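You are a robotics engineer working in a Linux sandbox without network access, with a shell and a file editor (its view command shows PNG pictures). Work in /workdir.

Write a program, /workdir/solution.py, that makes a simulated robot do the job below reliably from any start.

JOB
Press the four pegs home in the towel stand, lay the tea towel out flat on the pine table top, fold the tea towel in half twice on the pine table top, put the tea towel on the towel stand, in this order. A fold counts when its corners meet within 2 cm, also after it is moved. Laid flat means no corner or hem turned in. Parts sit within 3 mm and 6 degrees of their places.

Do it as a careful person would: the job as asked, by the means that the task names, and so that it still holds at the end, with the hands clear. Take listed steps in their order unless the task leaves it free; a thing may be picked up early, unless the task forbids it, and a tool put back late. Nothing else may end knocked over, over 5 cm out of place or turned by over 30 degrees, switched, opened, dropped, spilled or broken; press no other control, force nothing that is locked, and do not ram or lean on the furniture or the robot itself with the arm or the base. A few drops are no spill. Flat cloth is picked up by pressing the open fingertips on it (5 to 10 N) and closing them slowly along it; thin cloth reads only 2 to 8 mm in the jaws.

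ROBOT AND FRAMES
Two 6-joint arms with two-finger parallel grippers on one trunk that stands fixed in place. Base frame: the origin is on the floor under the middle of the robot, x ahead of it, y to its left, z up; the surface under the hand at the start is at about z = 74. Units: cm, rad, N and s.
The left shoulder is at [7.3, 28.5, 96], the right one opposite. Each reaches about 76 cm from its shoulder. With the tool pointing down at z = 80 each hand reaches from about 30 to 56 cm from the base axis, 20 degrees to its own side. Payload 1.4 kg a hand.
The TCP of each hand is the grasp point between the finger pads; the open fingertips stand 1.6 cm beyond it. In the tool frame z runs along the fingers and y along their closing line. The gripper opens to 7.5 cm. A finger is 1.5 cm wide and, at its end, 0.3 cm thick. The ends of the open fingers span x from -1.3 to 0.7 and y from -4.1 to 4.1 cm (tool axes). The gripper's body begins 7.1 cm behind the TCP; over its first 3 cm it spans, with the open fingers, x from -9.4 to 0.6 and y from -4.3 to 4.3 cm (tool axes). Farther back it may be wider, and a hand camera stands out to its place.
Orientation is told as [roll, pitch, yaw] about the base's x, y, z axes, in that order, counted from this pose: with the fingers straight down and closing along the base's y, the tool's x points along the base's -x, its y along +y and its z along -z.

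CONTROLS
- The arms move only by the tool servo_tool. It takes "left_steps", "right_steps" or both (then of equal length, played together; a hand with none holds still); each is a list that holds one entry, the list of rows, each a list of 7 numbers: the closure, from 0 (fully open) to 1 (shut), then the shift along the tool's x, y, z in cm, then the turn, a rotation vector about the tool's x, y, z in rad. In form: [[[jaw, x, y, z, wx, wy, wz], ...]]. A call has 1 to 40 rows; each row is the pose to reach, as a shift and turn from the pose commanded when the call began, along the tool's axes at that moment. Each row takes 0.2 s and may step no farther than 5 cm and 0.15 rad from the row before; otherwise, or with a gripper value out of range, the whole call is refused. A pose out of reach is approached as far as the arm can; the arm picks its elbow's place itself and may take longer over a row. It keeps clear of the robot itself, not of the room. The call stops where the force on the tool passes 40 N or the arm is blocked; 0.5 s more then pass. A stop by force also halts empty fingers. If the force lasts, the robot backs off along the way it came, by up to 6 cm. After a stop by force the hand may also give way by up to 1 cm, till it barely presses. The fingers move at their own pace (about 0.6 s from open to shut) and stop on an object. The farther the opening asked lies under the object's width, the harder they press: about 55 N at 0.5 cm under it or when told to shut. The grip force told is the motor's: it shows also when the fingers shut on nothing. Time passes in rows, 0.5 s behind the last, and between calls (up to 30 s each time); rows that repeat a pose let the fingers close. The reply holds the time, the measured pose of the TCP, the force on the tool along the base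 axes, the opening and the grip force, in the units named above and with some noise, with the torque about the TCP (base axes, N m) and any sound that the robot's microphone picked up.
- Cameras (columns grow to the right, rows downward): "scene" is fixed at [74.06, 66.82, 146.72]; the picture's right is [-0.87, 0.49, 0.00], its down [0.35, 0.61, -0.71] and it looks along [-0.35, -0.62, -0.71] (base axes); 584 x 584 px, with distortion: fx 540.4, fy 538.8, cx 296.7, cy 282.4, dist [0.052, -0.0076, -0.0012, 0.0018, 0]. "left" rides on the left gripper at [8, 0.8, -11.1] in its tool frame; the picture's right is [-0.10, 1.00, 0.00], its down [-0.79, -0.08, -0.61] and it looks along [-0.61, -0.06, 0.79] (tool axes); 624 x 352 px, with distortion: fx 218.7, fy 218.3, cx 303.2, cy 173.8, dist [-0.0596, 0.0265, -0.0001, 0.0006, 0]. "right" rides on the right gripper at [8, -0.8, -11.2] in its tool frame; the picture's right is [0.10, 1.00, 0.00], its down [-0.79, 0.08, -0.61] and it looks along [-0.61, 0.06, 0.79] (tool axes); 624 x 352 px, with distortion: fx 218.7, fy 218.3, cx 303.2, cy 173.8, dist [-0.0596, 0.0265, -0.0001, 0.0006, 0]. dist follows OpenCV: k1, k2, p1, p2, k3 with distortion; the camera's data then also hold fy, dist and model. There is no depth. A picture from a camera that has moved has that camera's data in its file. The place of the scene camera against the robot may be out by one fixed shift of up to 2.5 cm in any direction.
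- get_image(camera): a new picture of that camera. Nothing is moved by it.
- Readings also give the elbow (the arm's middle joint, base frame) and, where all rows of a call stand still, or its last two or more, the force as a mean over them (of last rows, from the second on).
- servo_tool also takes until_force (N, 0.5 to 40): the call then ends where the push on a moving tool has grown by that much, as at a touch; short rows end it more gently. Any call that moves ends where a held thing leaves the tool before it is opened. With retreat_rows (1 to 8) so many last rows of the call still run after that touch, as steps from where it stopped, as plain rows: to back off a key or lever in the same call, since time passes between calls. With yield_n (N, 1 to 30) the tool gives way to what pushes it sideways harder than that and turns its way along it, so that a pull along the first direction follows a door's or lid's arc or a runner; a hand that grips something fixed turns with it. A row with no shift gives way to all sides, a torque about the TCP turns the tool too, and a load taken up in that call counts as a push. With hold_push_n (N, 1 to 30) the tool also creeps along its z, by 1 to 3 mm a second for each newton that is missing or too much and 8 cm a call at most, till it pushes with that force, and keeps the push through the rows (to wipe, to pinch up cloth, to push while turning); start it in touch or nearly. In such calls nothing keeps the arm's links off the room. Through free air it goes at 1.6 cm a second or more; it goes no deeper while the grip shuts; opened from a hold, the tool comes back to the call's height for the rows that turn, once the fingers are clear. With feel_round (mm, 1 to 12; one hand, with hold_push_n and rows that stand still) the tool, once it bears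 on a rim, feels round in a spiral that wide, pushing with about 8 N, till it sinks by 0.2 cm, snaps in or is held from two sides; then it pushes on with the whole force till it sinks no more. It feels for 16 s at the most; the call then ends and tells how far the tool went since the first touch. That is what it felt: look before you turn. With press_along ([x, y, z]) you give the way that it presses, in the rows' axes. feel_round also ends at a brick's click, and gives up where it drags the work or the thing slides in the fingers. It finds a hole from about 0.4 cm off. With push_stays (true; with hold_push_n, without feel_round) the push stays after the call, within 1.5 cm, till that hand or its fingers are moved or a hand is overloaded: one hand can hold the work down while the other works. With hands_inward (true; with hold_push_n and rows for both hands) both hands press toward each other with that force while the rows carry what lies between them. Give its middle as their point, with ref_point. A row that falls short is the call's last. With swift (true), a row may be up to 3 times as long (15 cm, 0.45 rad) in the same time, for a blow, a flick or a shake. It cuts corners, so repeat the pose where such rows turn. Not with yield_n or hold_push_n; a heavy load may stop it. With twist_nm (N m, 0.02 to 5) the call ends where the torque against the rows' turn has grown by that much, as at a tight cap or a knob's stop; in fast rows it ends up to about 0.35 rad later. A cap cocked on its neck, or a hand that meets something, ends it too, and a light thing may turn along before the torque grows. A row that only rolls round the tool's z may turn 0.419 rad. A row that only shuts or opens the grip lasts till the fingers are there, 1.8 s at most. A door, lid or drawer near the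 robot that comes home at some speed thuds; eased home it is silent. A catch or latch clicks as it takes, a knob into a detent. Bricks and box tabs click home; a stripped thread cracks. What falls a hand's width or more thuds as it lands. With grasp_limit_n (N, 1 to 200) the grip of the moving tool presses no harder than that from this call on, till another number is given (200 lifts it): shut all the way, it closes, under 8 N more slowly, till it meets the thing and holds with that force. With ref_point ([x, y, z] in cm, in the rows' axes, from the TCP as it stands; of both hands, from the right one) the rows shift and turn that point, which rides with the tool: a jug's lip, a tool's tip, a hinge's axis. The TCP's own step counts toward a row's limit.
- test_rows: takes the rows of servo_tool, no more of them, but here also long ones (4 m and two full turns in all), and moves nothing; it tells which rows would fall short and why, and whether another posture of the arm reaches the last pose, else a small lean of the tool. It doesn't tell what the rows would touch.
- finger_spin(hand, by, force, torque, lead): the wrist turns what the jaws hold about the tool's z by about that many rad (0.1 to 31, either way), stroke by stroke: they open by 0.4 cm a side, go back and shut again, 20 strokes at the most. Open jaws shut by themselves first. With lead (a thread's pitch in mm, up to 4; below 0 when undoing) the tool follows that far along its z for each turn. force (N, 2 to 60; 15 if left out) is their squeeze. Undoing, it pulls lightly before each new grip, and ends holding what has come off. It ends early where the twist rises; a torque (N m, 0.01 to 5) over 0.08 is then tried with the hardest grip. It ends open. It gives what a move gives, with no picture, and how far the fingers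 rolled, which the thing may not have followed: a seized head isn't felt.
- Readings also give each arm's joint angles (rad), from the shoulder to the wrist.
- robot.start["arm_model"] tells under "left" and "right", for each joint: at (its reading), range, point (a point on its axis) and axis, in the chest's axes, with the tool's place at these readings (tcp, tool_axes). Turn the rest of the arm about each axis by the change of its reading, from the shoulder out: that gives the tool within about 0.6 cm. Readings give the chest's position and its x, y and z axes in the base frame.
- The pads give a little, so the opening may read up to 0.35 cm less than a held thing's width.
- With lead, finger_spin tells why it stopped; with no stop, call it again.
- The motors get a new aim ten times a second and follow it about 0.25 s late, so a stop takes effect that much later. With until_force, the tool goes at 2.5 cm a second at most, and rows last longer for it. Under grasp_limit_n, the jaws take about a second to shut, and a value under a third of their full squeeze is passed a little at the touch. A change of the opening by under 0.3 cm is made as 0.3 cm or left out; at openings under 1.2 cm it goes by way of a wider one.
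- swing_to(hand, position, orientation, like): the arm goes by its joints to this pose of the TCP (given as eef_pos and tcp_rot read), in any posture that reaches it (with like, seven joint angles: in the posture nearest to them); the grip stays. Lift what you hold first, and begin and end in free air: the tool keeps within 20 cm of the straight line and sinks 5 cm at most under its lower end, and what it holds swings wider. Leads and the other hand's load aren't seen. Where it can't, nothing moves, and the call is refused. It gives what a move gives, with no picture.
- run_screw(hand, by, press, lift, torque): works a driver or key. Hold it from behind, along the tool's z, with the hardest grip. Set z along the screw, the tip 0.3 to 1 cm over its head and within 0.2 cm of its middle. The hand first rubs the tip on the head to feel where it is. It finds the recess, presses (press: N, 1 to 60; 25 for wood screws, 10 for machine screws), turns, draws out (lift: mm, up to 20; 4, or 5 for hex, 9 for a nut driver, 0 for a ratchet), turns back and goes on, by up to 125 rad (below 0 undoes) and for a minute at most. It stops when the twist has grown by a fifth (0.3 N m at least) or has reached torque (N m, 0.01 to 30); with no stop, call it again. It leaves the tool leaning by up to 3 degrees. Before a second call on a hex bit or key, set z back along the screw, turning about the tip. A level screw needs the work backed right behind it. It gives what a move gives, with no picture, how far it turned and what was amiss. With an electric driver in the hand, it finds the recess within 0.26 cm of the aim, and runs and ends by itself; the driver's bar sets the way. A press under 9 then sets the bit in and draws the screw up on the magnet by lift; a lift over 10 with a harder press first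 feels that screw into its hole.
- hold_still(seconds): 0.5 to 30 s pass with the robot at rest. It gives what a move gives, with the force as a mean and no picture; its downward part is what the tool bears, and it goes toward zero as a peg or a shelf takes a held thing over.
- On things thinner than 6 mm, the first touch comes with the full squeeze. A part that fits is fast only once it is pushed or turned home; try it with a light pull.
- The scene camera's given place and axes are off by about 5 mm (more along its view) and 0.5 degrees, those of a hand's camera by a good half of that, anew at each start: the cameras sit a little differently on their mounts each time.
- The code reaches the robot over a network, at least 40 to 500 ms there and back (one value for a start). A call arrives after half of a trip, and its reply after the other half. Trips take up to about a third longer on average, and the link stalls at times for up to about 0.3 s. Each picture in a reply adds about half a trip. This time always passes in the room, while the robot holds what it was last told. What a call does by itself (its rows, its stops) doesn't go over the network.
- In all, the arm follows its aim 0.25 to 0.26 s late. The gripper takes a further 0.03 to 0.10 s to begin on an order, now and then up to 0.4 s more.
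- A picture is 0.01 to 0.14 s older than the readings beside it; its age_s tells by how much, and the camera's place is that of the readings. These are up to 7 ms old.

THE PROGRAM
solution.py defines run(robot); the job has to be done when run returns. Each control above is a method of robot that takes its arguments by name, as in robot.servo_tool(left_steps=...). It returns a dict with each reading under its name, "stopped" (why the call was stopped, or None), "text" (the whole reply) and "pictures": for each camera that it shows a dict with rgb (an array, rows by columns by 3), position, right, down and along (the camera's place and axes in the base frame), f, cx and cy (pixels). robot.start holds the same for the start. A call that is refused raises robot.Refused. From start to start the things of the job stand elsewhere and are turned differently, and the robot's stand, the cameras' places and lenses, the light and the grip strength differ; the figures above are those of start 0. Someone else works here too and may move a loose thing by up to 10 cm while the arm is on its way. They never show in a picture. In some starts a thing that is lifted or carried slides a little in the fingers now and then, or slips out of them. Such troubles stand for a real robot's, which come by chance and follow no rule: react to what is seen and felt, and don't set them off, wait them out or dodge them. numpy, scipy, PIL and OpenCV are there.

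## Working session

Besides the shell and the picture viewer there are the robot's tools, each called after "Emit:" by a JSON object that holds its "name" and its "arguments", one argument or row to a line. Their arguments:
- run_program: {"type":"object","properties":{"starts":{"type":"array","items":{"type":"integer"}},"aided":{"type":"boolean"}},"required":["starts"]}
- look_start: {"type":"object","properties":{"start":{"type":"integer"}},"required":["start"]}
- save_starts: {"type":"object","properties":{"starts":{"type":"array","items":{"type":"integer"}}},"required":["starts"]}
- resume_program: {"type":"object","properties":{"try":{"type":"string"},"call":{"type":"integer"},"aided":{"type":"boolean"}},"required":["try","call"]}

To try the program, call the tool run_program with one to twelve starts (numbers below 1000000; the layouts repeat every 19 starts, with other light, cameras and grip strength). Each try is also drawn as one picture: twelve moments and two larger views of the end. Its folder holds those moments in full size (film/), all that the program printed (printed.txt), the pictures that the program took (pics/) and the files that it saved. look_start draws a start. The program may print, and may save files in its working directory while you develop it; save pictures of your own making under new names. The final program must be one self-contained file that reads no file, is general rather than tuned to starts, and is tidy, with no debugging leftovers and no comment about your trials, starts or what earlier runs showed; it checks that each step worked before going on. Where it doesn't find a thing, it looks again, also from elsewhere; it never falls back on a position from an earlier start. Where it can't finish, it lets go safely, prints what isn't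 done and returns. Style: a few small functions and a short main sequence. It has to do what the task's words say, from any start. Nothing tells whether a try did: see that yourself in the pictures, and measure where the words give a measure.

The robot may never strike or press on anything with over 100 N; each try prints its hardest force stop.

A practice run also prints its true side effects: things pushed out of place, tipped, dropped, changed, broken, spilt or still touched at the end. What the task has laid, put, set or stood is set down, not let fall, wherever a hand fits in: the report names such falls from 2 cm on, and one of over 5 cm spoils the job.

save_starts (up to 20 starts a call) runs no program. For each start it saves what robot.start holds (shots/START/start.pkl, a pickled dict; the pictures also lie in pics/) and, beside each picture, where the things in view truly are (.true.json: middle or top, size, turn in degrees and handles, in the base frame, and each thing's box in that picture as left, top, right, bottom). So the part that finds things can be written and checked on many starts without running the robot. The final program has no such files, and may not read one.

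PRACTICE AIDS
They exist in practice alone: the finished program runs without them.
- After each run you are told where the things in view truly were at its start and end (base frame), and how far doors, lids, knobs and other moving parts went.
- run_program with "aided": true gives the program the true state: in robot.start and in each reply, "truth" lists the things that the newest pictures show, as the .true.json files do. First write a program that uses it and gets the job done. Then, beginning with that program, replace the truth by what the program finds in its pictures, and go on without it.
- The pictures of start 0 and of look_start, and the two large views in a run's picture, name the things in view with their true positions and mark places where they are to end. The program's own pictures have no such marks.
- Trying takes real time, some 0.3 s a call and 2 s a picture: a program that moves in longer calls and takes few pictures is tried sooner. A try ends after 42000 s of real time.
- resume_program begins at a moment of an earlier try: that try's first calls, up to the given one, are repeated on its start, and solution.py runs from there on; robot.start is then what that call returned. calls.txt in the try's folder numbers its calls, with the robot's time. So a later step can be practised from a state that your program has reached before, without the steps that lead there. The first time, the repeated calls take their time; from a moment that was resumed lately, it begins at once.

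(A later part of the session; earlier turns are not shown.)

View /workdir/view/a.png

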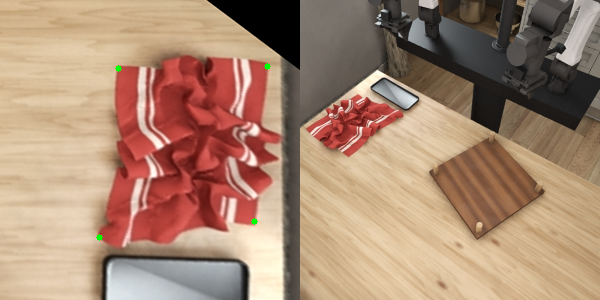

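```bash
cd /workdir; wc -l src/*.py solution.py; cat src/p8_towel.py
```

```text
    93 src/p1_base.py
   102 src/p2_view.py
   159 src/p3_find.py
    95 src/p4_cloth.py
   214 src/p5_arm.py
    91 src/p6_cell.py
   237 src/p7_pegs.py
   543 src/p8_towel.py
    51 src/p9_main.py
  1559 solution.py
  3144 total


# ---------------------------------------------------------------- taking and leaving cloth

def holds_cloth(arm):
    return 0.02 < arm.width() < 0.9


def check_held(*arms):
    if not all(map(holds_cloth, arms)):
        raise Trouble("the towel slipped out of the fingers")


def sight_corner(arm, guess, inward, facing):
    """Looks from straight above for the corner near guess. Gives its tip."""
    for height, ahead, aside in ((8, 4.5, 0), (10, 2, 2), (10, 2, -3), (12, 7, 0)):
        tip = guess + height * UP + ahead * way(facing) + (1 + aside) * way(inward)
        arm.move(arm.placed(tip, lean(facing, -10) @ hand(facing), margins=[1.0]), jaw=0.5)
        found = find_corner(arm.look(), guess, inward, 4 + abs(aside))
        if found is not None:
            return found
    raise Trouble("a corner of the towel is not to be seen")


def pinch_pose(arm, edge, inward, facing, inset, gap=0.8):
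    """One fingertip on the table just outside the cloth's edge, the other on the cloth; and the jaw for that."""
    middle = at(edge, TABLE) + (inset - gap) / 2 * way(inward)
    for tilt in sorted(range(-20, 42, 2), key=abs):
        turn = lean(inward, 3) @ lean(facing, tilt) @ hand(facing)
        point = middle - FINGER * turn[:, 2] - np.interp(tilt, [-8, 0, 8], [-0.3, 0.17, 0.65]) * turn[:, 0]
        if arm.reaches(point, turn) and arm.reaches(point + 3 * UP, turn):
            return point, turn, 1 - (inset + gap) / OPENING
    raise Trouble("a corner of the towel is out of reach")


def close_slowly(arm, pose):
    play({arm: [pose] * 6}, {arm: np.linspace(arm.jaw, 1, 6)[1:]})


def press_down(arm, point, turn, jaw):
    """Presses the fingertips on what lies at this pose. Gives the point aimed at."""
    arm.move(*((point + h * UP, turn) for h in (6, 2.5, 1.5)), jaw=jaw)
    point = point - 0.6 * at(arm.pose()[0] - point, 0)
    arm.move((point + 0.7 * UP, turn), arm.pressing(point - 0.3 * UP, turn, 8), step=1.5)
    return point


def pinch(arm, point, turn, jaw):
    """Presses the open fingertips down, closes them along the cloth and lifts it a little."""
    point = press_down(arm, point, turn, jaw)
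    close_slowly(arm, arm.goal())
    arm.move((point + 2 * UP, turn), step=2, jaw=1.0)
    return holds_cloth(arm) and arm.width() > 0.075


def pinch_corner(arm, guess, inward, facing):
    for inset in (2.6, 2.8, 3.1, 2.8):
        corner = sight_corner(arm, guess, inward, facing)
        play = GEAR_PLAY * np.sin(np.radians(facing - heading(corner - arm.root))) ** 2 * way(facing)
        if pinch(arm, *pinch_pose(arm, corner - play, inward, facing, inset)):
            return
    raise Trouble("the towel could not be pinched up")


def press_on(arm, place, turn, jaw):
    """Sets the fingertips on the cloth, firmly enough to draw it along."""
    point = tip_at(place, turn)[0]
    arm.move((point + 8 * UP, turn), (point + 1.4 * UP, turn), jaw=jaw, step=2.5)
    settle({arm: place}, (1, 1, 0))
    arm.move(arm.pressing(at(arm.goal()[0], point[2]), turn, 5), step=0.8)
    arm.pressed = point, turn


def draw(vectors, escort=None):
    """Hands that press on the cloth draw all that lies under them along; the escort goes to its pose meanwhile."""
    ends, poses = {}, dict(escort or {})
    for arm, vector in vectors.items():
        point, turn = arm.pressed = arm.pressed[0] + vector, arm.pressed[1]
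        ends[arm] = arm.tip() + vector + max(0.42 - 0.1 * norm(vector), 0) * unit(vector)
        poses[arm] = arm.pressing(point + unit(vector), turn, 5)
    together(poses, step=0.8)
    settle(ends, (1, 1, 0))


def lift_off(arm):
    arm.move((arm.pose()[0] + 6 * UP, arm.pressed[1]), step=2)


def slide(arm, start, vector, facing, jaw):
    press_on(arm, start, arm.placed(start, hand(facing))[1], jaw)
    draw({arm: vector})
    lift_off(arm)


def iron(arm, places, facing, jaw):
    """Presses the cloth flat at these places."""
    for place in places:
        point, turn = arm.placed(place, hand(facing))
        arm.move((press_down(arm, point, turn, jaw) + 5 * UP, turn), step=2)


def iron_corner(arm, corner, inward, facing):
    corner = sight_corner(arm, corner, inward, facing)
    iron(arm, [corner + inset * way(inward) + 0.3 * UP for inset in (4.0, 2.8)], facing, 0.8)


def scoop(arm, lip, overhang, inward, side):
    """Brings the lower finger up under the cloth that juts out at lip and closes, so that no layer is pushed in.

    Gives the place on the cloth up to which the fingertips reach."""
    def lower_finger(out, up, jaw=0.0):
        across = np.cos(np.radians(tilt)) * way(inward) + np.sin(np.radians(tilt)) * UP
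        return lip - out * way(inward) + up * UP + (1 - jaw) * OPENING / 2 * across

    for tilt in range(37, 10, -3):
        turn = lean(inward, tilt) @ hand(inward + side)
        below = np.clip(OPENING * np.sin(np.radians(tilt)) - 1.2, 2, 3.2)
        start = max(overhang + 1.2 - below * np.tan(np.radians(tilt)), 1.0)
        path = [tip_at(lower_finger(*place), turn) for place in ((4.5, 3), (4.5, 0), (start + 1.6, -below))]
        if arm.can_take(*((point - 0.9 * way(inward) - 0.4 * UP, turn) for point, _ in path)):
            break
    arm.move(*path, jaw=0.0, step=1.5)
    for out, up, arm.jaw in ((start, -below, 0), (0.6 * start + 0.3, -0.4 - below / 2, 0.16), (0.7, -0.75, 0.32),
                             (0.3, 0.3, 0.45)):
        settle({arm: lower_finger(out, up, arm.jaw)}, steps=5)
    reached, (point, turn) = arm.tip() - lower_finger(0, 0, arm.jaw) + lip, arm.goal()
    play({arm: [(point + 0.3 * k * UP, turn) for k in range(1, 7)]}, {arm: np.linspace(arm.jaw, 1, 6)[1:]})
    arm.grip(1.0)
    return at(reached, TABLE)


def jut_out(arm, edge, corner, diagonal, facing, wanted, single):
    """Slides a corner until it juts out over an edge of the table. Gives its tip, its heading and the overhang."""
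    point, normal = edge
    inset, height, jaw = (3.8, 0.1, 1.0) if single else (8, 0.5, 0.5)
    for attempt in range(5):
        corner = sight_corner(arm, corner, diagonal, facing)
        diagonal = hem_headings(arm.view, corner, diagonal).mean() if single else diagonal
        seen = find_edge(arm.view, corner + (point - corner) @ way(normal) * way(normal), normal, 1.5, least=0.08)
        overhang = ((point if seen is None else seen) - corner) @ way(normal)
        if -0.25 - 0.1 * attempt < overhang - wanted < 0.27 + 0.03 * attempt or attempt == 4:
            return corner, diagonal, overhang
        miss = (overhang - wanted) * way(normal)
        start = at(corner, TABLE + height) + inset * way(diagonal)
        slide(arm, start + max((point - start) @ way(normal) + 0.7, 0) * way(normal), miss, facing, jaw)
        corner = corner + miss


def back_out(arm, inward):
    """Opens the empty fingers and takes them back from the table's edge and up."""
    arm.shift(-1.2 * UP, jaw=0.45)
    point, turn = arm.goal()
    arm.move(*((point - 3.5 * way(inward) + height * UP, turn) for height in (1, 8)), step=1.5)


def lay_back(arm, tip):
    """Lays the held layers down with the fingertips over tip."""
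    tip = at(tip, TABLE + 1.8)
    arm.move(tip_at(tip + UP, arm.goal()[1]), step=1.5)
    settle({arm: tip}, steps=5)
    let_go(arm)


def grip_at_edge(arm, edge, corner, diagonal, inward, side, layers):
    """Takes so many layers by the faces of a corner, at an edge of the table given by a point and its inward heading.

    Gives the way from the corner to the fingertips and the corner's heading."""
    normal, facing = edge[1], inward + side
    for wanted in np.array([2.1, 2.3, 2.45, 2.55]) + 0.15 * (layers > 2):
        corner, diagonal, overhang = jut_out(arm, edge, corner, diagonal, facing, wanted, layers == 1)
        middle = way(np.clip(diagonal, inward - 4, inward + 25))
        clear = 0.5 * abs(np.tan(np.radians(inward - normal)))
        lip = at(corner, TABLE) + overhang / (middle @ way(normal)) * middle - clear * way(inward)
        log('edge grip', arm.side, overhang, diagonal, inward)
        depth = at(scoop(arm, lip, (lip - corner) @ way(inward), inward, side) - corner, 0)
        left_behind = None if layers == 1 else find_left_behind(arm.look(), *arm.pose(), corner, diagonal)
        if not holds_cloth(arm):
            log('RETRY scoop', arm.width())
            back_out(arm, inward)
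        elif left_behind is not None:
            log('RETRY left behind', left_behind - corner)
            corner = left_behind
            lay_back(arm, corner + depth + 0.7 * way(inward))
            iron_corner(arm, corner, diagonal, facing)
        else:
            return depth, diagonal
    raise Trouble("the towel's layers could not all be gripped")


def eased(arm):
    """The commanded pose less the pull on the cloth, by which the hand would spring away on opening."""
    point, turn = arm.goal()
    lag = at(point - arm.pose()[0], 0)
    log('lag', arm.side, lag)
    return point - max(norm(lag) - 0.8, 0) * unit(lag), turn


def let_go(*arms):
    """Opens a little, and each hand in turn backs off along the corner it held, which lays that down."""
    together({arm: eased(arm) for arm in arms})
    together({arm: arm.goal() for arm in arms}, jaw=0.72)
    for arm in arms:
        point, turn = arm.pose()[0], arm.goal()[1]
        out, upright = unit(at(-turn[:, 1] * np.sign(turn[2, 1]), 0)), hand(heading(-turn[:, 0]))
        tip = point + FINGER * turn[:, 2] + 3 * out
        arm.move(arm.placed(tip + 0.6 * UP, between((tip, turn), (tip, upright), 0.5)[1]),
                 arm.placed(tip + 8 * UP, upright), step=1.5)
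        arm.make_way()


def lay_onto(cell, tips, course, path, corner=None):
    """Brings the held corners back against course and down, with the fingertips to their places, and lets go.

    If the corner under the right hand is given, both hands go by a last look at it."""
    def places(ahead, height):
        return {arm: at(tip + shift, TABLE + height) + ahead * way(course) for arm, (tip, _) in tips.items()}

    def poses(ahead, height):
        return {arm: arm.placed(tip, tips[arm][1], margins=[2.3, 1.0]) for arm, tip in places(ahead, height).items()}

    shift = np.zeros(3)
    together(*(poses(*place) for place in path), step=1.5)
    seen = None if corner is None else find_corner(cell.right.look(), corner, course + 45, 3.5)
    shift = shift if seen is None else seen - corner
    log('close look', seen is not None, shift @ way(course), shift @ way(course + 90))
    together(poses(0.5, 1.7), step=1.5)
    settle(places(0, 1.8), steps=5)
    check_held(*tips)
    let_go(cell.right, cell.left)


# ---------------------------------------------------------------- the towel

SPREAD_AT = np.array([46.0, -18.5, TABLE])  # the middle of the near hem when the towel is laid out
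SPREAD_COURSE, FOLD_COURSE, SECOND_COURSE = 12, 70, -14  # the headings along which it is laid out and folded
HEM_HALF = TOWEL_WIDTH / 2 - 1.35  # from the middle of a hem to the fingertips that hold its corner
CREASE_LEAD = 2.0  # in the second fold, the hand on the creased end leads the other one by so much
LEAST_SPAN = 14.8  # between the hands in the second fold, so that the end they hold has no slack
CORNER_ANGLE = 98  # between the hems of a flat corner, seen from its rounded tip


def locate_towel(cell, z=TABLE):
    """The towel's corners, anticlockwise from the near left one, and the area it covers."""
    views = [cell.scene()]
    for arm, place, tilt in ((cell.right, [46, -24, 103], 40), (cell.right, [36, -30, 98], 10),
                             (cell.left, [38, 22, 101], 20), (None, None, None)):
        found = find_towel(views, z)
        if found is not None:
            return found
        if arm is not None:
            arm.move(arm.placed(np.array(place), lean(0, tilt) @ hand(0)))
            views.append(matched(arm.look(), views[0], z))
            cell.park(arm)
    raise Trouble("the towel is not to be seen")


def check_folded(cell, z, share, longest):
    """Makes sure that the towel at height z covers no more than this share of its area. Gives its middle."""
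    (corners, area), most = locate_towel(cell, z), share * TOWEL_WIDTH * TOWEL_LENGTH
    if area < 0.68 * most:  # an arm may hide a part of it
        cell.park(cell.left, cell.right)
        corners, area = locate_towel(cell, z)
        cell.left.make_way()
        cell.right.make_way()
    log('folded', area / 1360, norm(corners - np.roll(corners, -1, 0)))
    if area > most or norm(corners - np.roll(corners, -1, 0)).max() > longest:
        raise Trouble("the towel's layers do not lie on each other")
    return corners.mean(0)


def lies_flat(corners, area, slack):
    """Whether the towel shows its whole area and no side is short by more than slack; the free far hem by less."""
    short = [TOWEL_WIDTH, TOWEL_LENGTH] * 2 - norm(corners - np.roll(corners, -1, 0))
    return all(short < slack * np.array([1, 1, 0.6, 1])) and area > 0.92 * TOWEL_WIDTH * TOWEL_LENGTH


def shake_out(cell):
    """Swings the towel back and forth by its near corners, throws it out and draws it back down on the table."""
    left, right, course = cell.left, cell.right, SPREAD_COURSE

    def held(ahead, height, forward=None):
        if forward is None:
            forward = min(np.interp(ahead, [-10, 28], [58, 88]), np.interp(height, [20, 33, 41], [55, 80, 90]))
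        middle, side = SPREAD_AT + ahead * way(course) + height * UP, 12 + 23 * min(height / 20, 1)
        turns = (lean(course, forward) @ lean(course - 90, tilt) @ hand(course - 90) for tilt in (side, 0))
        return {arm: arm.placed(middle + sign * (HEM_HALF - 0.5) * way(course + 90), turn, course, [1.0])
                for arm, sign, turn in zip((left, right), (1, -1), turns)}

    def low(ahead, height, tilt):
        middle = SPREAD_AT + ahead * way(course) + height * UP
        return {arm: arm.placed(middle + sign * HEM_HALF * way(course + 90),
                                lean(course - sign * 45, tilt) @ hand(course - 90 - sign * 45))
                for arm, sign in ((left, 1), (right, -1))}

    together(held(3, 20, 20), held(0, 44), held(16.3, 44.7), step=3.5, rest=8)
    check_held(left, right)
    swing = [held(*place) for place in ((4.3, 44.7), (-7.7, 44.7), (4.6, 40), (17, 38.8), (29.3, 41.3), (28.9, 35.6),
                                        (26.6, 27.1), (20.6, 18.4), (18.6, 15.4))]
    play({arm: [station[arm] for station in swing] for arm in (left, right)}, swift=True)
    together(held(14, 15.4, 45), low(7, 12, 29), low(2.5, 6, 19), low(0, 1.5, 15), step=3)
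    together({arm: arm.goal() for arm in (left, right)}, jaw=0.6)
    together({arm: (arm.goal()[0] + 8 * UP, arm.goal()[1]) for arm in (left, right)}, step=2)


def take_near_corners(cell):
    """The right hand takes its corner at the table's right edge, then the left hand takes its own at the near edge."""
    left, right, corners = cell.left, cell.right, locate_towel(cell)[0]
    course = heading(corners[2:].sum(0) - corners[:2].sum(0))
    first, second = sight_corner(right, corners[0], course - 45, 45), sight_corner(right, corners[1], course + 45, -30)
    goal = at([48, cell.side_edge[0][1] + 0.5], TABLE)
    beside, inset = goal + [-3, 28.5, 0], 3.7 * way(course - 61) + 0.1 * UP
    farthest = max(first, beside, key=lambda place: norm(place - left.root))
    press_on(left, first + inset, left.placed(farthest + inset, hand(-55), margins=[3.0])[1], 1.0)
    press_on(right, second + 3.2 * way(course + 45) + 0.1 * UP, right.placed(goal + 3 * way(0), hand(-30))[1], 1.0)
    draw({left: beside - first, right: goal - second})
    lift_off(right)
    grips = {right: grip_at_edge(right, cell.side_edge, goal, course + 45, 60, -90, 1)}
    right.shift(3 * UP, step=2)
    for goal, other in ((cell.spot + [12, 9.5, 0], [22, -18.5, 8]), (cell.spot + [1, 6, 0], [20, -13, 9])):
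        draw({left: goal - beside}, {right: right.placed(cell.spot + other, right.goal()[1])})
        beside = goal
    lift_off(left)
    grips[left] = grip_at_edge(left, (cell.spot, 0), goal, -35, 0, -90, 1)
    left.shift(3 * UP + 3 * way(0), step=2)
    return grips


def lay_flat(cell):
    """Shakes the towel out by two corners until it lies flat."""
    for slack in (2.0, 2.4, 2.8, 3.4):
        try:
            take_near_corners(cell)
            shake_out(cell)
            cell.park(cell.left, cell.right)
            if lies_flat(*locate_towel(cell), slack):
                return
        except Trouble as trouble:
            log('RETRY flat', trouble)
            print(f"Laying the towel out again: {trouble}.")
            stand_back(cell)
    raise Trouble("the towel does not come to lie flat")


def survey(cell, find, facing, places):
    """What find makes of the right hand's picture, at the first of these places that shows it."""
    for place in places:
        cell.right.move(cell.right.placed(np.array(place), lean(facing, -12) @ hand(facing)))
        found = find(cell.right.look())
        if found is not None:
            return found
    raise Trouble("the table's edges and the tray are not to be seen")


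def find_room(cell):
    """Finds the table's right edge, and the spot on its near edge with room between the tray and the stand."""
    above_tray = [41, -30, 97], [45, -25, 97], [38, -34, 97], [43, -27, 103]
    tray = survey(cell, find_tray, 90, above_tray)
    edge = survey(cell, lambda view: find_edge(view, [31, -31], 0, 8), 90, above_tray)[0]
    cell.side_edge = survey(cell, lambda view: find_edge(view, [48, -45], 90, 8), -30,
                            ([51, -45, 86], [49, -42, 92], [53, -47, 90])), 90
    cell.park(cell.right)
    across = way(FOLD_COURSE)
    least = (tray @ across).max() + 4
    most = (square(cell.locate_stand(), BOARD_HALF, TABLE) @ across).min() - TOWEL_LENGTH / 2 - 3.5
    chosen = min(max(least, np.array([edge, -7.5, 0]) @ across), most)
    cell.spot = np.array([edge, (chosen - edge * across[0]) / across[1], TABLE])
    log('room', cell.spot, cell.side_edge[0])


def hem_held(cell, middle, course, ahead, height, forward, askew=0):
    """The poses in which the hands hold the near hem across course, so far ahead of middle and so high."""
    middle, half = middle + ahead * way(course) + height * UP, (HEM_HALF - 1.4) * way(course + 90)
    outward = np.interp(course, [SPREAD_COURSE, FOLD_COURSE], [SPREAD_COURSE, -40])
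    return {cell.left: cell.left.placed(middle + half, lean(outward, 0.8 * forward) @ hand(course - 90 - askew)),
            cell.right: cell.right.placed(middle - half - np.interp(height, [15, 36], [0, 1.5]) * UP,
                                          lean(course, forward) @ hand(course - 90))}


def lift_towel(cell):
    """Hangs the towel from its near corners. Gives how each hand holds its corner."""
    grips = take_near_corners(cell)
    together(hem_held(cell, SPREAD_AT, FOLD_COURSE - 35, -4, 20, 20),
             hem_held(cell, SPREAD_AT, FOLD_COURSE - 30, -2, 42, 45), step=2.5)
    return grips


def flat_corner(arm, guess, inward, slack):
    """The tip of the corner near guess, or None; and whether its hems meet at a right angle, within slack."""
    tip = find_corner(arm.look(), guess, inward, 7)
    return tip, tip is not None and abs(np.ptp(hem_headings(arm.view, tip, inward)) - CORNER_ANGLE) < slack


def trail_lower_half(cell, slack):
    """Trails the hanging towel's lower half on the table from the chosen spot on. Gives its two corners."""
    aim, course = cell.spot, FOLD_COURSE
    for _ in range(6):
        held = partial(hem_held, cell, aim + TOWEL_WIDTH / 2 * way(course - 90), course)
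        together(held(3, 41, 40), held(-5, 43, 40), step=2.5, rest=3)
        together(held(-5, 41.4, 40), held(5, 37.7, 40), held(12.5, 31.5, 40), held(19, 24.6, 40), held(23.5, 18.2, 35),
                 held(13.7, 11.5, -3, 14), step=2)
        check_held(cell.left, cell.right)
        near, near_flat = flat_corner(cell.left, cell.spot + way(0), FOLD_COURSE - 45, slack)
        if near is None:
            continue
        far, far_flat = flat_corner(cell.right, near + TOWEL_WIDTH * way(FOLD_COURSE - 90), FOLD_COURSE + 45, slack)
        miss, veer = cell.spot - near, 0 if far is None else FOLD_COURSE - 90 - heading(far - near)
        log('landed', near_flat, far_flat, miss, veer)
        placed = -1.7 < miss[0] < 1.3 and abs(miss[1]) < 1.8 and abs(veer) < 4
        if placed and near_flat and far_flat and norm(far - near) > TOWEL_WIDTH - 1.5:
            return near, far
        aim, course = aim + 0.8 * miss, course + 0.7 * veer
    raise Trouble("the towel's lower half does not come to lie straight")


def begin_first_fold(cell):
    """Lifts the flat towel and trails half of it down again; lays it flat anew if that fails."""
    for slack in (12, 20):
        try:
            return lift_towel(cell), *trail_lower_half(cell, slack)
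        except Trouble as trouble:
            log('RETRY fold', trouble)
            print(f"Beginning the fold again: {trouble}.")
            stand_back(cell)
            lay_flat(cell)
    return lift_towel(cell), *trail_lower_half(cell, 35)


def roll_crease(cell, near, far, course):
    """Draws the upper half out and brings it back towards the lower half's corners, till the bend lies halfway.

    That shifts those corners; gives where they lie then."""
    held = partial(hem_held, cell, (near + far) / 2 + 0.5 * way(course + 90), course - 4)
    together(held(23, 18.2, 35), held(13.9, 11.5, -3, 14), step=2)
    for arm, corner, inward in ((cell.left, near, course - 45), (cell.right, far, course + 45)):
        seen = find_corner(arm.look(), corner, inward)
        yield corner if seen is None else seen


def fold_once(cell):
    """Lays the towel's near corners on its far ones and presses the crease."""
    left, right = cell.left, cell.right
    grips, near, far = begin_first_fold(cell)
    course, tips = heading(far - near) + 90, {}
    near, far = roll_crease(cell, near, far, course)
    log('rolled', (left.tip() - near) @ way(course), (right.tip() - far) @ way(course))
    for arm, corner, diagonal in ((right, far + 1.0 * way(course - 90) - 0.4 * way(course), course + 45),
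                                  (left, near + 0.3 * way(course + 90) + 2.55 * way(course), course - 45)):
        depth, was = grips[arm]
        tips[arm] = (corner + rot(np.radians(diagonal - was) * UP) @ depth + 0.3 * way(diagonal),
                     lean(diagonal, 31) @ hand(diagonal - 92))
    lay_onto(cell, tips, course, ((7, 7), (3.4, 3.8), (1.4, 2)))
    crease = near + (TOWEL_LENGTH / 2 - 1.7) * way(course) + 0.2 * UP
    iron(left, [crease + d * way(course - 90) for d in (15, 9, 3.2)], course - 180, 0.6)
    left.make_way()
    check_folded(cell, TABLE + 0.3, 0.58, TOWEL_WIDTH + 4)
    cell.open_corner = near, course - 45


def ends_held(cell, span, aim, ahead, height, skew=0):
    """The poses in which the hands hold an end of the once folded towel, the right one so far ahead of aim."""
    left, right, course = cell.left, cell.right, SECOND_COURSE
    tip = aim + ahead * way(course) + height * UP
    return {right: right.placed(tip, lean(course + 90, 25) @ hand(course + 100), margins=[1.5]),
            left: left.placed(tip + span * way(course + 90) - skew * way(course),
                              lean(course - 90, 30) @ hand(course + 75))}


def trail_over_edge(cell, span):
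    """Hangs the once folded towel over the table's edge and draws its lower half up on the table.

    Gives that half's open corner and the heading of its length."""
    spot, course, across = cell.spot, SECOND_COURSE, way(SECOND_COURSE + 90)
    aim, pull = spot + across, 29.5
    for _ in range(5):
        held = partial(ends_held, cell, span, aim)
        together(held(3, 12), held(1, 24), held(-7.5, 34), step=2.5, rest=3)
        together(held(-7.5, 25), held(0.5, 24), held(9.5, 20, 0.5), held(17.5, 13, 0.8), held(pull - 4, 7, 0.8),
                 held(pull, 5, 0.8), held(pull - 5, 10), held(pull - 11, 12, 1.0), step=2)
        check_held(cell.left, cell.right)
        corner = find_corner(cell.right.look(), spot, course + 45, 11)
        end = find_corner(cell.left.look(), spot + 0.8 * UP + (TOWEL_LENGTH / 2 - 1) * across, course - 45, 11)
        if corner is not None:
            miss = spot + [1, 0.5, 0] - corner
            if end is not None and miss[0] < 1.7 and abs(miss[1]) < 3:
                return corner, heading(end - corner) - 90
            aim, pull = aim + 0.8 * miss[1] * across, pull + max(miss[0], 0)
    raise Trouble("the towel's lower half does not come to lie on the table")


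def fold_again(cell):
    """Takes one end of the once folded towel by its open corner and its crease, and lays it on the other end."""
    left, right, (corner, diagonal) = cell.left, cell.right, cell.open_corner
    depth, _ = grip_at_edge(right, (cell.spot, 0), corner, diagonal, 0, 90, 2)
    turn = right.goal()[1]
    crease = at(right.tip() - depth, TABLE + 0.6) + (TOWEL_LENGTH / 2 - 0.6) * way(diagonal + 45)
    right.move(tip_at(at(right.tip(), TABLE + 2.2), lean(90, 14) @ turn))
    pinch_corner(left, crease, diagonal - 80, diagonal + 10)
    span = max((left.tip() - right.tip()) @ way(diagonal + 45), LEAST_SPAN)
    corner, course = trail_over_edge(cell, span + 0.9)
    tip = corner + depth + 1.2 * way(0) - 0.6 * way(course + 90)
    creased_end = tip + span * way(course + 90) - CREASE_LEAD * way(course)
    lay_onto(cell, {left: (creased_end, lean(course - 35, 25) @ hand(course + 55)), right: (tip, turn)},
             course, ((9.7, 10), (4.3, 7.7), (2, 5.6), (0.9, 4)), corner)
    iron_corner(left, corner, course + 45, course - 45)
    left.make_way()
    check_folded(cell, TABLE + 0.6, 0.32, TOWEL_LENGTH / 2 + 5)
    cell.open_corner = corner, course + 45


def trail(arm, middle, course, hanging, places, **options):
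    """Takes the held corners through places: how far ahead and left of middle, how high, how much leaning.

    The towel faces along course where it lies, and along hanging where it hangs."""
    def pose(ahead, aside, height, forward):
        facing = np.interp(height, [2, 10], [course, hanging])
        return arm.placed(at(middle, BOARD + height) + ahead * way(course) + aside * way(course + 90),
                          lean(facing, forward) @ hand(facing - 90))

    arm.move(*(pose(*place) for place in places), **options)


def put_on_stand(cell):
    """The left hand takes all four corners, lowers the towel onto the stand and draws it out towards itself.

    Coming down steeply, askew and a little to the left keeps the creased ends together and spreads them out."""
    arm, (corner, diagonal), stand = cell.left, cell.open_corner, cell.locate_stand()
    inward = min(diagonal, 15)
    grip_at_edge(arm, (cell.spot, 0), corner, diagonal, inward, -90, 4)
    trail(arm, arm.tip(), inward, inward, ((2, 0, 3, 35), (6, 0, 10, 20), (12, 0, 30, 20)), step=2.5)
    stand = follow_stand(cell.scene(), stand)
    outward = heading(at(stand, 0) - 8 * way(0) - arm.root)
    course = np.clip(stand[2], outward - 8, outward + 45)
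    middle = at(stand, BOARD) - 2.4 * way(course + 90)
    over_stand = partial(trail, arm, middle, course, max(course - 22, outward - 15))
    over_stand(((10, 0, 31, 20), (13.5, 0, 27, 20)), step=2.5, rest=4)
    check_held(arm)
    over_stand(((14, 2.8, 22, 20), (13, 5.5, 16, 15), (11, 5.5, 10, 15), (4.5, 3, 4.5, 25), (-4, 0.5, 2.8, 35),
                (-8.6, 0, 1.2, 40)), step=2)
    let_go(arm)
    iron_corner(arm, middle - 11.5 * way(course), course, course - 90)
    arm.make_way()
    if norm((check_folded(cell, BOARD + 0.6, 0.34, TOWEL_LENGTH / 2 + 5) - stand)[:2]) > 6.5:
        raise Trouble("the towel does not lie in the middle of the stand")
```

```bash
cd /workdir; cat src/p4_cloth.py; cat src/p9*.py
```

```text
# ---------------------------------------------------------------- finding the towel and room to fold it

def level_grid(middle, half, pitch):
    steps = np.arange(-half, half, pitch)
    return middle + np.stack([*np.meshgrid(steps, steps), np.zeros((len(steps), len(steps)))], -1)


def redness(view, points):
    """How much redder than the rest of the view it is at these points; not a number where they aren't seen."""
    red, green, blue = np.moveaxis(cv2.GaussianBlur(view.rgb, (0, 0), 0.6) + 12, -1, 0)
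    image = np.where(view.hidden, np.nan, np.log(red * blue / green ** 2))
    usual, washed_out = np.nanpercentile(image, 30), (red > 257) * np.interp(green, [150, 180, 225], [0.5, 0.8, 2.5])
    return sample(np.float32(image - usual + washed_out * np.maximum(image - max(usual, 0), 0)), view.project(points))


def towel_rim(views, middle, half, pitch):
    """The outline of the largest red patch within half of middle and at its height, and which points of it are sure.

    Later views fill in what the first one doesn't show."""
    grid = level_grid(middle, half, pitch)
    red = reduce(lambda old, new: np.where(np.isnan(old), new, old), [redness(view, grid) for view in views])
    stripes = cv2.getStructuringElement(cv2.MORPH_ELLIPSE, (int(3.8 / pitch) | 1,) * 2)
    limit = max(0.5 * np.median(np.append(red[red > 0.3], 0.3)), 0.24)
    mask = cv2.morphologyEx(cv2.medianBlur(np.uint8(red > limit), 3), cv2.MORPH_CLOSE, stripes)
    patches = cv2.findContours(mask, cv2.RETR_EXTERNAL, cv2.CHAIN_APPROX_NONE)[0]
    columns, rows = max(patches, key=cv2.contourArea, default=np.zeros((0, 1, 2), int))[:, 0].T
    unseen = cv2.dilate(np.uint8(np.isnan(red)), np.ones((7, 7)), borderValue=1)
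    return grid[rows, columns], unseen[rows, columns] == 0


def matched(view, first, z):
    """The view pitched a little, so that the towel shows in it where it does in the first one."""
    grid = np.array([[(x, y, z) for x in range(30, 110)] for y in range(-45, 45)], float)
    red = np.minimum(redness(first, grid), 0.5)
    views = [view.corrected(motion(view.eye, angle * view.axes[0])) for angle in np.linspace(-0.06, 0.06, 17)]
    misfits = [np.nan_to_num(abs(np.minimum(redness(view, grid), 0.5) - red), nan=0.05).mean() for view in views]
    return views[np.argmin(misfits)]


def find_towel(views, z):
    """The towel's corners, anticlockwise from the near left one, and the area it covers; or None."""
    rim, sure = towel_rim(views, np.array([62, 8, z]), 66, 0.2)
    if len(rim) < 200 or not sure.all():
        return None
    corners = rim[(rim @ way(135 + 90 * np.arange(4)).T).argmax(0)]
    for k in 3 * [0, 1, 2, 3]:
        corners[k] = rim[(rim @ np.cross(corners[k - 3] - corners[k - 1], UP)).argmax()]
    nearest = np.argmin((corners + np.roll(corners, -1, 0))[:, 0])
    return np.roll(corners, -nearest, 0), cv2.contourArea(np.float32(rim[:, :2]))


def find_corner(view, guess, inward, spread=4.0):
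    """The tip of a corner within spread of guess and at its height, with the cloth lying towards inward; or None."""
    rim, sure = towel_rim([view], guess, spread + 8, 0.08)
    depths = np.where(norm(rim - guess) < spread + 0.5, rim @ way(inward), np.inf)
    if not np.isfinite(depths).any():
        return None
    close = norm(rim - rim[depths.argmin()]) < 1
    tip = rim[close & (depths < depths.min() + 0.2)].mean(0)
    return tip if sure[close].all() and norm(tip - guess) < spread else None


def hem_headings(view, tip, inward):
    """The headings from a corner's tip along its two hems, with the cloth lying towards inward."""
    spokes = towel_rim([view], tip, 10, 0.08)[0] - tip
    angles = (heading(spokes[abs(norm(spokes) - 3.2) < 0.6].T) - inward + 180) % 360 - 180
    return inward + (np.percentile(angles, [20, 80]) if len(angles) else np.zeros(2))


def find_left_behind(view, point, turn, corner, diagonal):
    """The tip of a layer that still lies near corner, beside the lower finger of the hand at this pose; or None."""
    grid = level_grid(corner + way(diagonal), 3.5, 0.1)
    beside = (point - grid) @ turn[:, 1] * np.sign(turn[2, 1]) > 1.4
    red = grid[beside & (norm(grid - grid.mean((0, 1))) < 3.2) & (redness(view, grid) > 0.24)]
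    return red[(red @ way(diagonal)).argmin()] + 0.6 * way(diagonal + 45) if len(red) > 100 else None


def find_tray(view):
    """The corners of the empty tray, or None."""
    rim = np.concatenate([np.linspace(a, b, 14)[1:-1] for a, b in zip(TRAY, np.roll(TRAY, -1, 0))])
    found, merit = fit(view, lambda v: laid_out(v, rim), black_inside, [40, -27, TABLE + 1, 0], [10, 15, 0, 25],
                       blur=5, count=9000)
    return laid_out(found[None], TRAY)[0] if merit > 0.2 else None


def find_edge(view, guess, inward, spread, least=0.2):
    """The point across from guess on the table's edge, with the table lying towards inward; or None."""
    def outline(v):
        return at(guess, TABLE) + line + (v[:, :1] + v[:, 1:] * (line @ way(inward + 90)))[..., None] * way(inward)

    line = np.r_[np.linspace(-12, 12, 49)[:, None] * way(inward + 90), [60 * way(inward)]]
    found, merit = fit(view, outline, table_inside, [0, 0], [spread, 0.04], count=600)
    return at(guess, TABLE) + (found[0] + 0.1) * way(inward) if merit > least else None


# ---------------------------------------------------------------- the job

def put_towel_down(cell):
    """Trails what the hands hold of the towel down on the table."""
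    arms = [arm for arm in (cell.left, cell.right) if holds_cloth(arm)]
    if arms and norm(arms[0].tip() - arms[-1].tip()) > 24:
        shake_out(cell)
    elif arms:
        middle = np.mean([arm.tip() for arm in arms], axis=0)
        path = ([at(RELAY + 12 * way(0), middle[2]), RELAY + [4, 0, 3]] if middle[2] > TABLE + 8
                else [at(middle, TABLE + 2.5) + 4 * unit(at(RELAY - middle, 0))])
        move({arm: [arm.placed(arm.tip() - middle + place, arm.goal()[1]) for place in path] for arm in arms}, step=2)


def raise_hand(arm):
    """Opens the hand unless it holds a peg, and takes it up, from under the table's edge by way of a step back."""
    if not holds_peg(arm):
        arm.grip(min(arm.jaw, 0.5))
    tip, turn = arm.tip(), arm.pose()[1]
    tip = tip - 4 * (tip[2] < TABLE - 0.5) * unit(at(turn[:, 2], 0))
    arm.move(tip_at(tip, turn), arm.placed(at(tip, max(tip[2], TABLE + 13)), turn), step=2)


def stand_back(cell):
    """Puts down what the hands hold and takes them out of the way, as far as that can be done."""
    steps = [partial(put_towel_down, cell)]
    for step in (raise_hand, stand_peg, Arm.make_way, cell.park):
        steps += [partial(step, cell.right), partial(step, cell.left)]
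    for step in steps:
        with contextlib.suppress(Trouble, cell.robot.Refused):
            step()


def run(robot):
    cell = Cell(robot)
    to_do = [("press the four pegs home", [calibrate, press_pegs]),
             ("lay the towel out flat", [find_room, lay_flat]),
             ("fold it in half", [fold_once]),
             ("fold it in half again", [fold_again]),
             ("put it on the stand", [put_on_stand])]
    try:
        while to_do:
            for step in to_do[0][1]:
                step(cell)
            to_do.pop(0)
    except (Trouble, robot.Refused) as trouble:
        log('GAVE UP', trouble)
        stand_back(cell)
        print(f"Stopped because {trouble}. Not done: {'; '.join(name for name, _ in to_do)}.")
```

```bash
cd /workdir; cat dev/dv.py; cat dev/cu.py; cat dev/raw.py; d=$(ls -d runs/170_start355); sed -n '286,365p' $d/calls.txt | cut -c1-150; cat $d/printed.txt | head -20
```

```text
import sys,glob,pickle,time
for f in sorted(glob.glob('/workdir/src/p*.py')): exec(compile(open(f).read(),f,'exec'))
np.set_printoptions(precision=2,suppress=True,linewidth=200)
def tile(view,outs,label='',size=200,pad=25):
    uv=np.concatenate([view.project(o) for o in outs]); c=(uv.min(0)+uv.max(0))/2; r=max((uv.max(0)-uv.min(0)).max()/2+pad,20); k=size/(2*r)
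    M=np.array([[k,0,size/2-k*c[0]],[0,k,size/2-k*c[1]]]); im=cv2.warpAffine(view.rgb.astype(np.uint8),M,(size,size),flags=cv2.INTER_CUBIC)
    for p in uv: cv2.circle(im,tuple(np.round((M@np.r_[p,1])*16).astype(int).tolist()),12,(0,255,0),-1,cv2.LINE_AA,4)
    cv2.putText(im,label,(3,13),0,0.42,(0,90,255),1,cv2.LINE_AA); return im
def show(T,n=6,name='a'):
    T=list(T)
    while len(T)%n: T.append(T[0]*0)
    cv2.imwrite(f'/workdir/view/{name}.png',np.vstack([np.hstack(T[i:i+n]) for i in range(0,len(T),n)])[...,::-1])
import json
def shot(s):
    d=pickle.load(open(f'/workdir/shots/{s}/start.pkl','rb')); t=json.load(open(f'/workdir/shots/{s}/pics/000_scene.true.json'))['things']; return d,t
LAST={}
def note(v,o,m,x): LAST.update(v=v,o=o,m=m,x=x)
def rundir(r): return sorted(glob.glob('/workdir/runs/'+r+'*'))[-1] if '_' not in r else '/workdir/runs/'+r
def saved(r,n):
    f=glob.glob(f'{rundir(r)}/v{n:03d}_*.pkl')[0]; v=View.__new__(View); v.__dict__.update(pickle.load(open(f,'rb'))); v.rgb=v.rgb.astype(np.float32); v.name=f.split('/')[-1][1:-4]; return v
def tile2(v,uvs,label,size,box=None,pad=20):
    uv=np.concatenate(uvs) if uvs else np.zeros((0,2))
    if box is None: c=(uv.min(0)+uv.max(0))/2; r=max((uv.max(0)-uv.min(0)).max()/2+pad,20)
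    else: c=np.array(box[:2]); r=box[2]
    k=size/(2*r); M=np.array([[k,0,size/2-k*c[0]],[0,k,size/2-k*c[1]]]); im=cv2.warpAffine(v.rgb.astype(np.uint8),M,(size,size),flags=cv2.INTER_CUBIC)
    for p in uv: cv2.circle(im,tuple(np.round((M@np.r_[p,1])*16).astype(int).tolist()),10,(0,255,0),-1,cv2.LINE_AA,4)
    cv2.putText(im,label,(3,13),0,0.42,(0,90,255),1,cv2.LINE_AA); return im
_fit = fit
def fit(view, outline, *a, **k):
    r = _fit(view, outline, *a, **k); note(view, outline(r[0][None])[0], r[1], r[0]); return r
def log(*a): pass
# cu.py RUN_startS:n,n,.. ... : rectified close-ups around the open corner (table or stand)
exec(open('/workdir/dev/dv.py').read())
import os; T=[]; size=int(os.environ.get('S',220))
for a in sys.argv[1:]:
  r,ns=a.split(':')
  for n in ns.split(','):
    f=glob.glob(f'/workdir/runs/{r}/pics/{int(n):03d}_*.png')[0]; p=json.load(open(f[:-3]+'json')); p['rgb']=cv2.imread(f)[...,::-1]; v=View(p)
    best=None
    for c,w in ((np.array([30.5,-6.5,74.4]),45+SECOND_COURSE),):
        pass
    e=v.eye; d=v.axes[2]; z=74.5 if e[1]<12 else BOARD+.6
    c=e+d*(z-e[2])/d[2]; rim,_=towel_rim([v],c,16,0.15); w=way(31) if z<75 else way(0)
    c=rim[(rim@w).argmin()]+2.5*w
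    s=np.linspace(5.5,-5.5,size); g=c+np.stack([*np.meshgrid(s,s,indexing='ij'),np.zeros((size,size))],-1)
    px=v.project(g).astype(np.float32); im=cv2.remap(v.rgb,px[...,0],px[...,1],cv2.INTER_CUBIC)
    im=np.clip(im+1.5*(im-cv2.GaussianBlur(im,(0,0),8)),0,255).astype(np.uint8)
    cv2.line(im,(8,size-8),(8+int(2*size/11),size-8),(0,90,255),2)
    cv2.putText(im,r[-3:]+' '+n,(3,13),0,0.45,(0,90,255),1,cv2.LINE_AA); T.append(im)
show(T,int(os.environ.get('C',5)))
exec(open('/workdir/dev/dv.py').read())
r=sys.argv[1]; T=[]
for n in sys.argv[2].split(','):
    f=glob.glob(f'/workdir/runs/{r}/pics/{int(n):03d}_*.png')[0]; im=cv2.imread(f)[...,::-1]
    if 'scene' in f: im=im[90:390,60:460]
    im=cv2.resize(im,(400,226 if 'scene' not in f else 300)); 
    if im.shape[0]>226: im=cv2.resize(im,(301,226)); im=np.pad(im,((0,0),(0,99),(0,0)))
    im=np.ascontiguousarray(im); cv2.putText(im,n,(3,13),0,0.45,(0,90,255),1,cv2.LINE_AA); T.append(im)
show(T,3)
286 413.3 s servo_tool
287 414.4 s servo_tool
288 415.4 s servo_tool
289 416.5 s servo_tool
290 417.6 s servo_tool
291 418.7 s servo_tool
292 419.8 s servo_tool
293 421.6 s servo_tool
294 422.7 s servo_tool
295 424.0 s servo_tool
296 429.7 s servo_tool
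297 433.8 s servo_tool
298 434.9 s servo_tool
299 435.9 s servo_tool
300 437.8 s servo_tool
301 440.5 s servo_tool
302 441.7 s hold_still
303 441.8 s get_image
304 444.0 s servo_tool
305 445.7 s servo_tool
306 447.4 s servo_tool
307 448.5 s servo_tool
308 449.5 s servo_tool
309 450.6 s servo_tool
310 452.3 s servo_tool
311 453.6 s servo_tool
312 454.8 s hold_still
313 454.9 s get_image
314 457.2 s servo_tool
315 458.9 s servo_tool
316 460.5 s servo_tool
317 461.6 s servo_tool
318 462.7 s servo_tool
319 463.8 s servo_tool
320 465.5 s servo_tool
321 466.7 s servo_tool
322 467.9 s hold_still
323 468.1 s get_image
324 470.3 s servo_tool
325 471.4 s servo_tool
326 473.3 s servo_tool
327 474.5 s servo_tool
328 475.6 s servo_tool
329 476.7 s servo_tool
330 477.8 s servo_tool
331 479.5 s servo_tool
332 480.7 s servo_tool
333 481.9 s hold_still
334 482.1 s get_image
335 484.3 s servo_tool
336 486.0 s servo_tool
337 487.5 s servo_tool
338 488.6 s servo_tool
339 489.6 s servo_tool
340 491.3 s servo_tool
341 492.7 s servo_tool
342 493.9 s hold_still
343 494.0 s get_image
344 494.6 s test_rows
345 494.7 s test_rows
346 494.9 s test_rows
347 497.8 s servo_tool
348 498.9 s servo_tool
349 499.9 s servo_tool
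350 501.0 s servo_tool
351 502.1 s servo_tool
352 503.2 s servo_tool
353 504.3 s servo_tool
354 505.4 s servo_tool
355 506.5 s servo_tool
356 508.3 s servo_tool
357 509.4 s servo_tool
358 510.5 s servo_tool
359 513.0 s servo_tool
360 514.8 s servo_tool
361 516.0 s hold_still
362 516.2 s get_image
363 518.4 s servo_tool
364 520.1 s servo_tool
365 521.6 s servo_tool
Stopped because the towel does not come to lie flat. Not done: lay the towel out flat; fold it in half; fold it in half again; put it on the stand.
```

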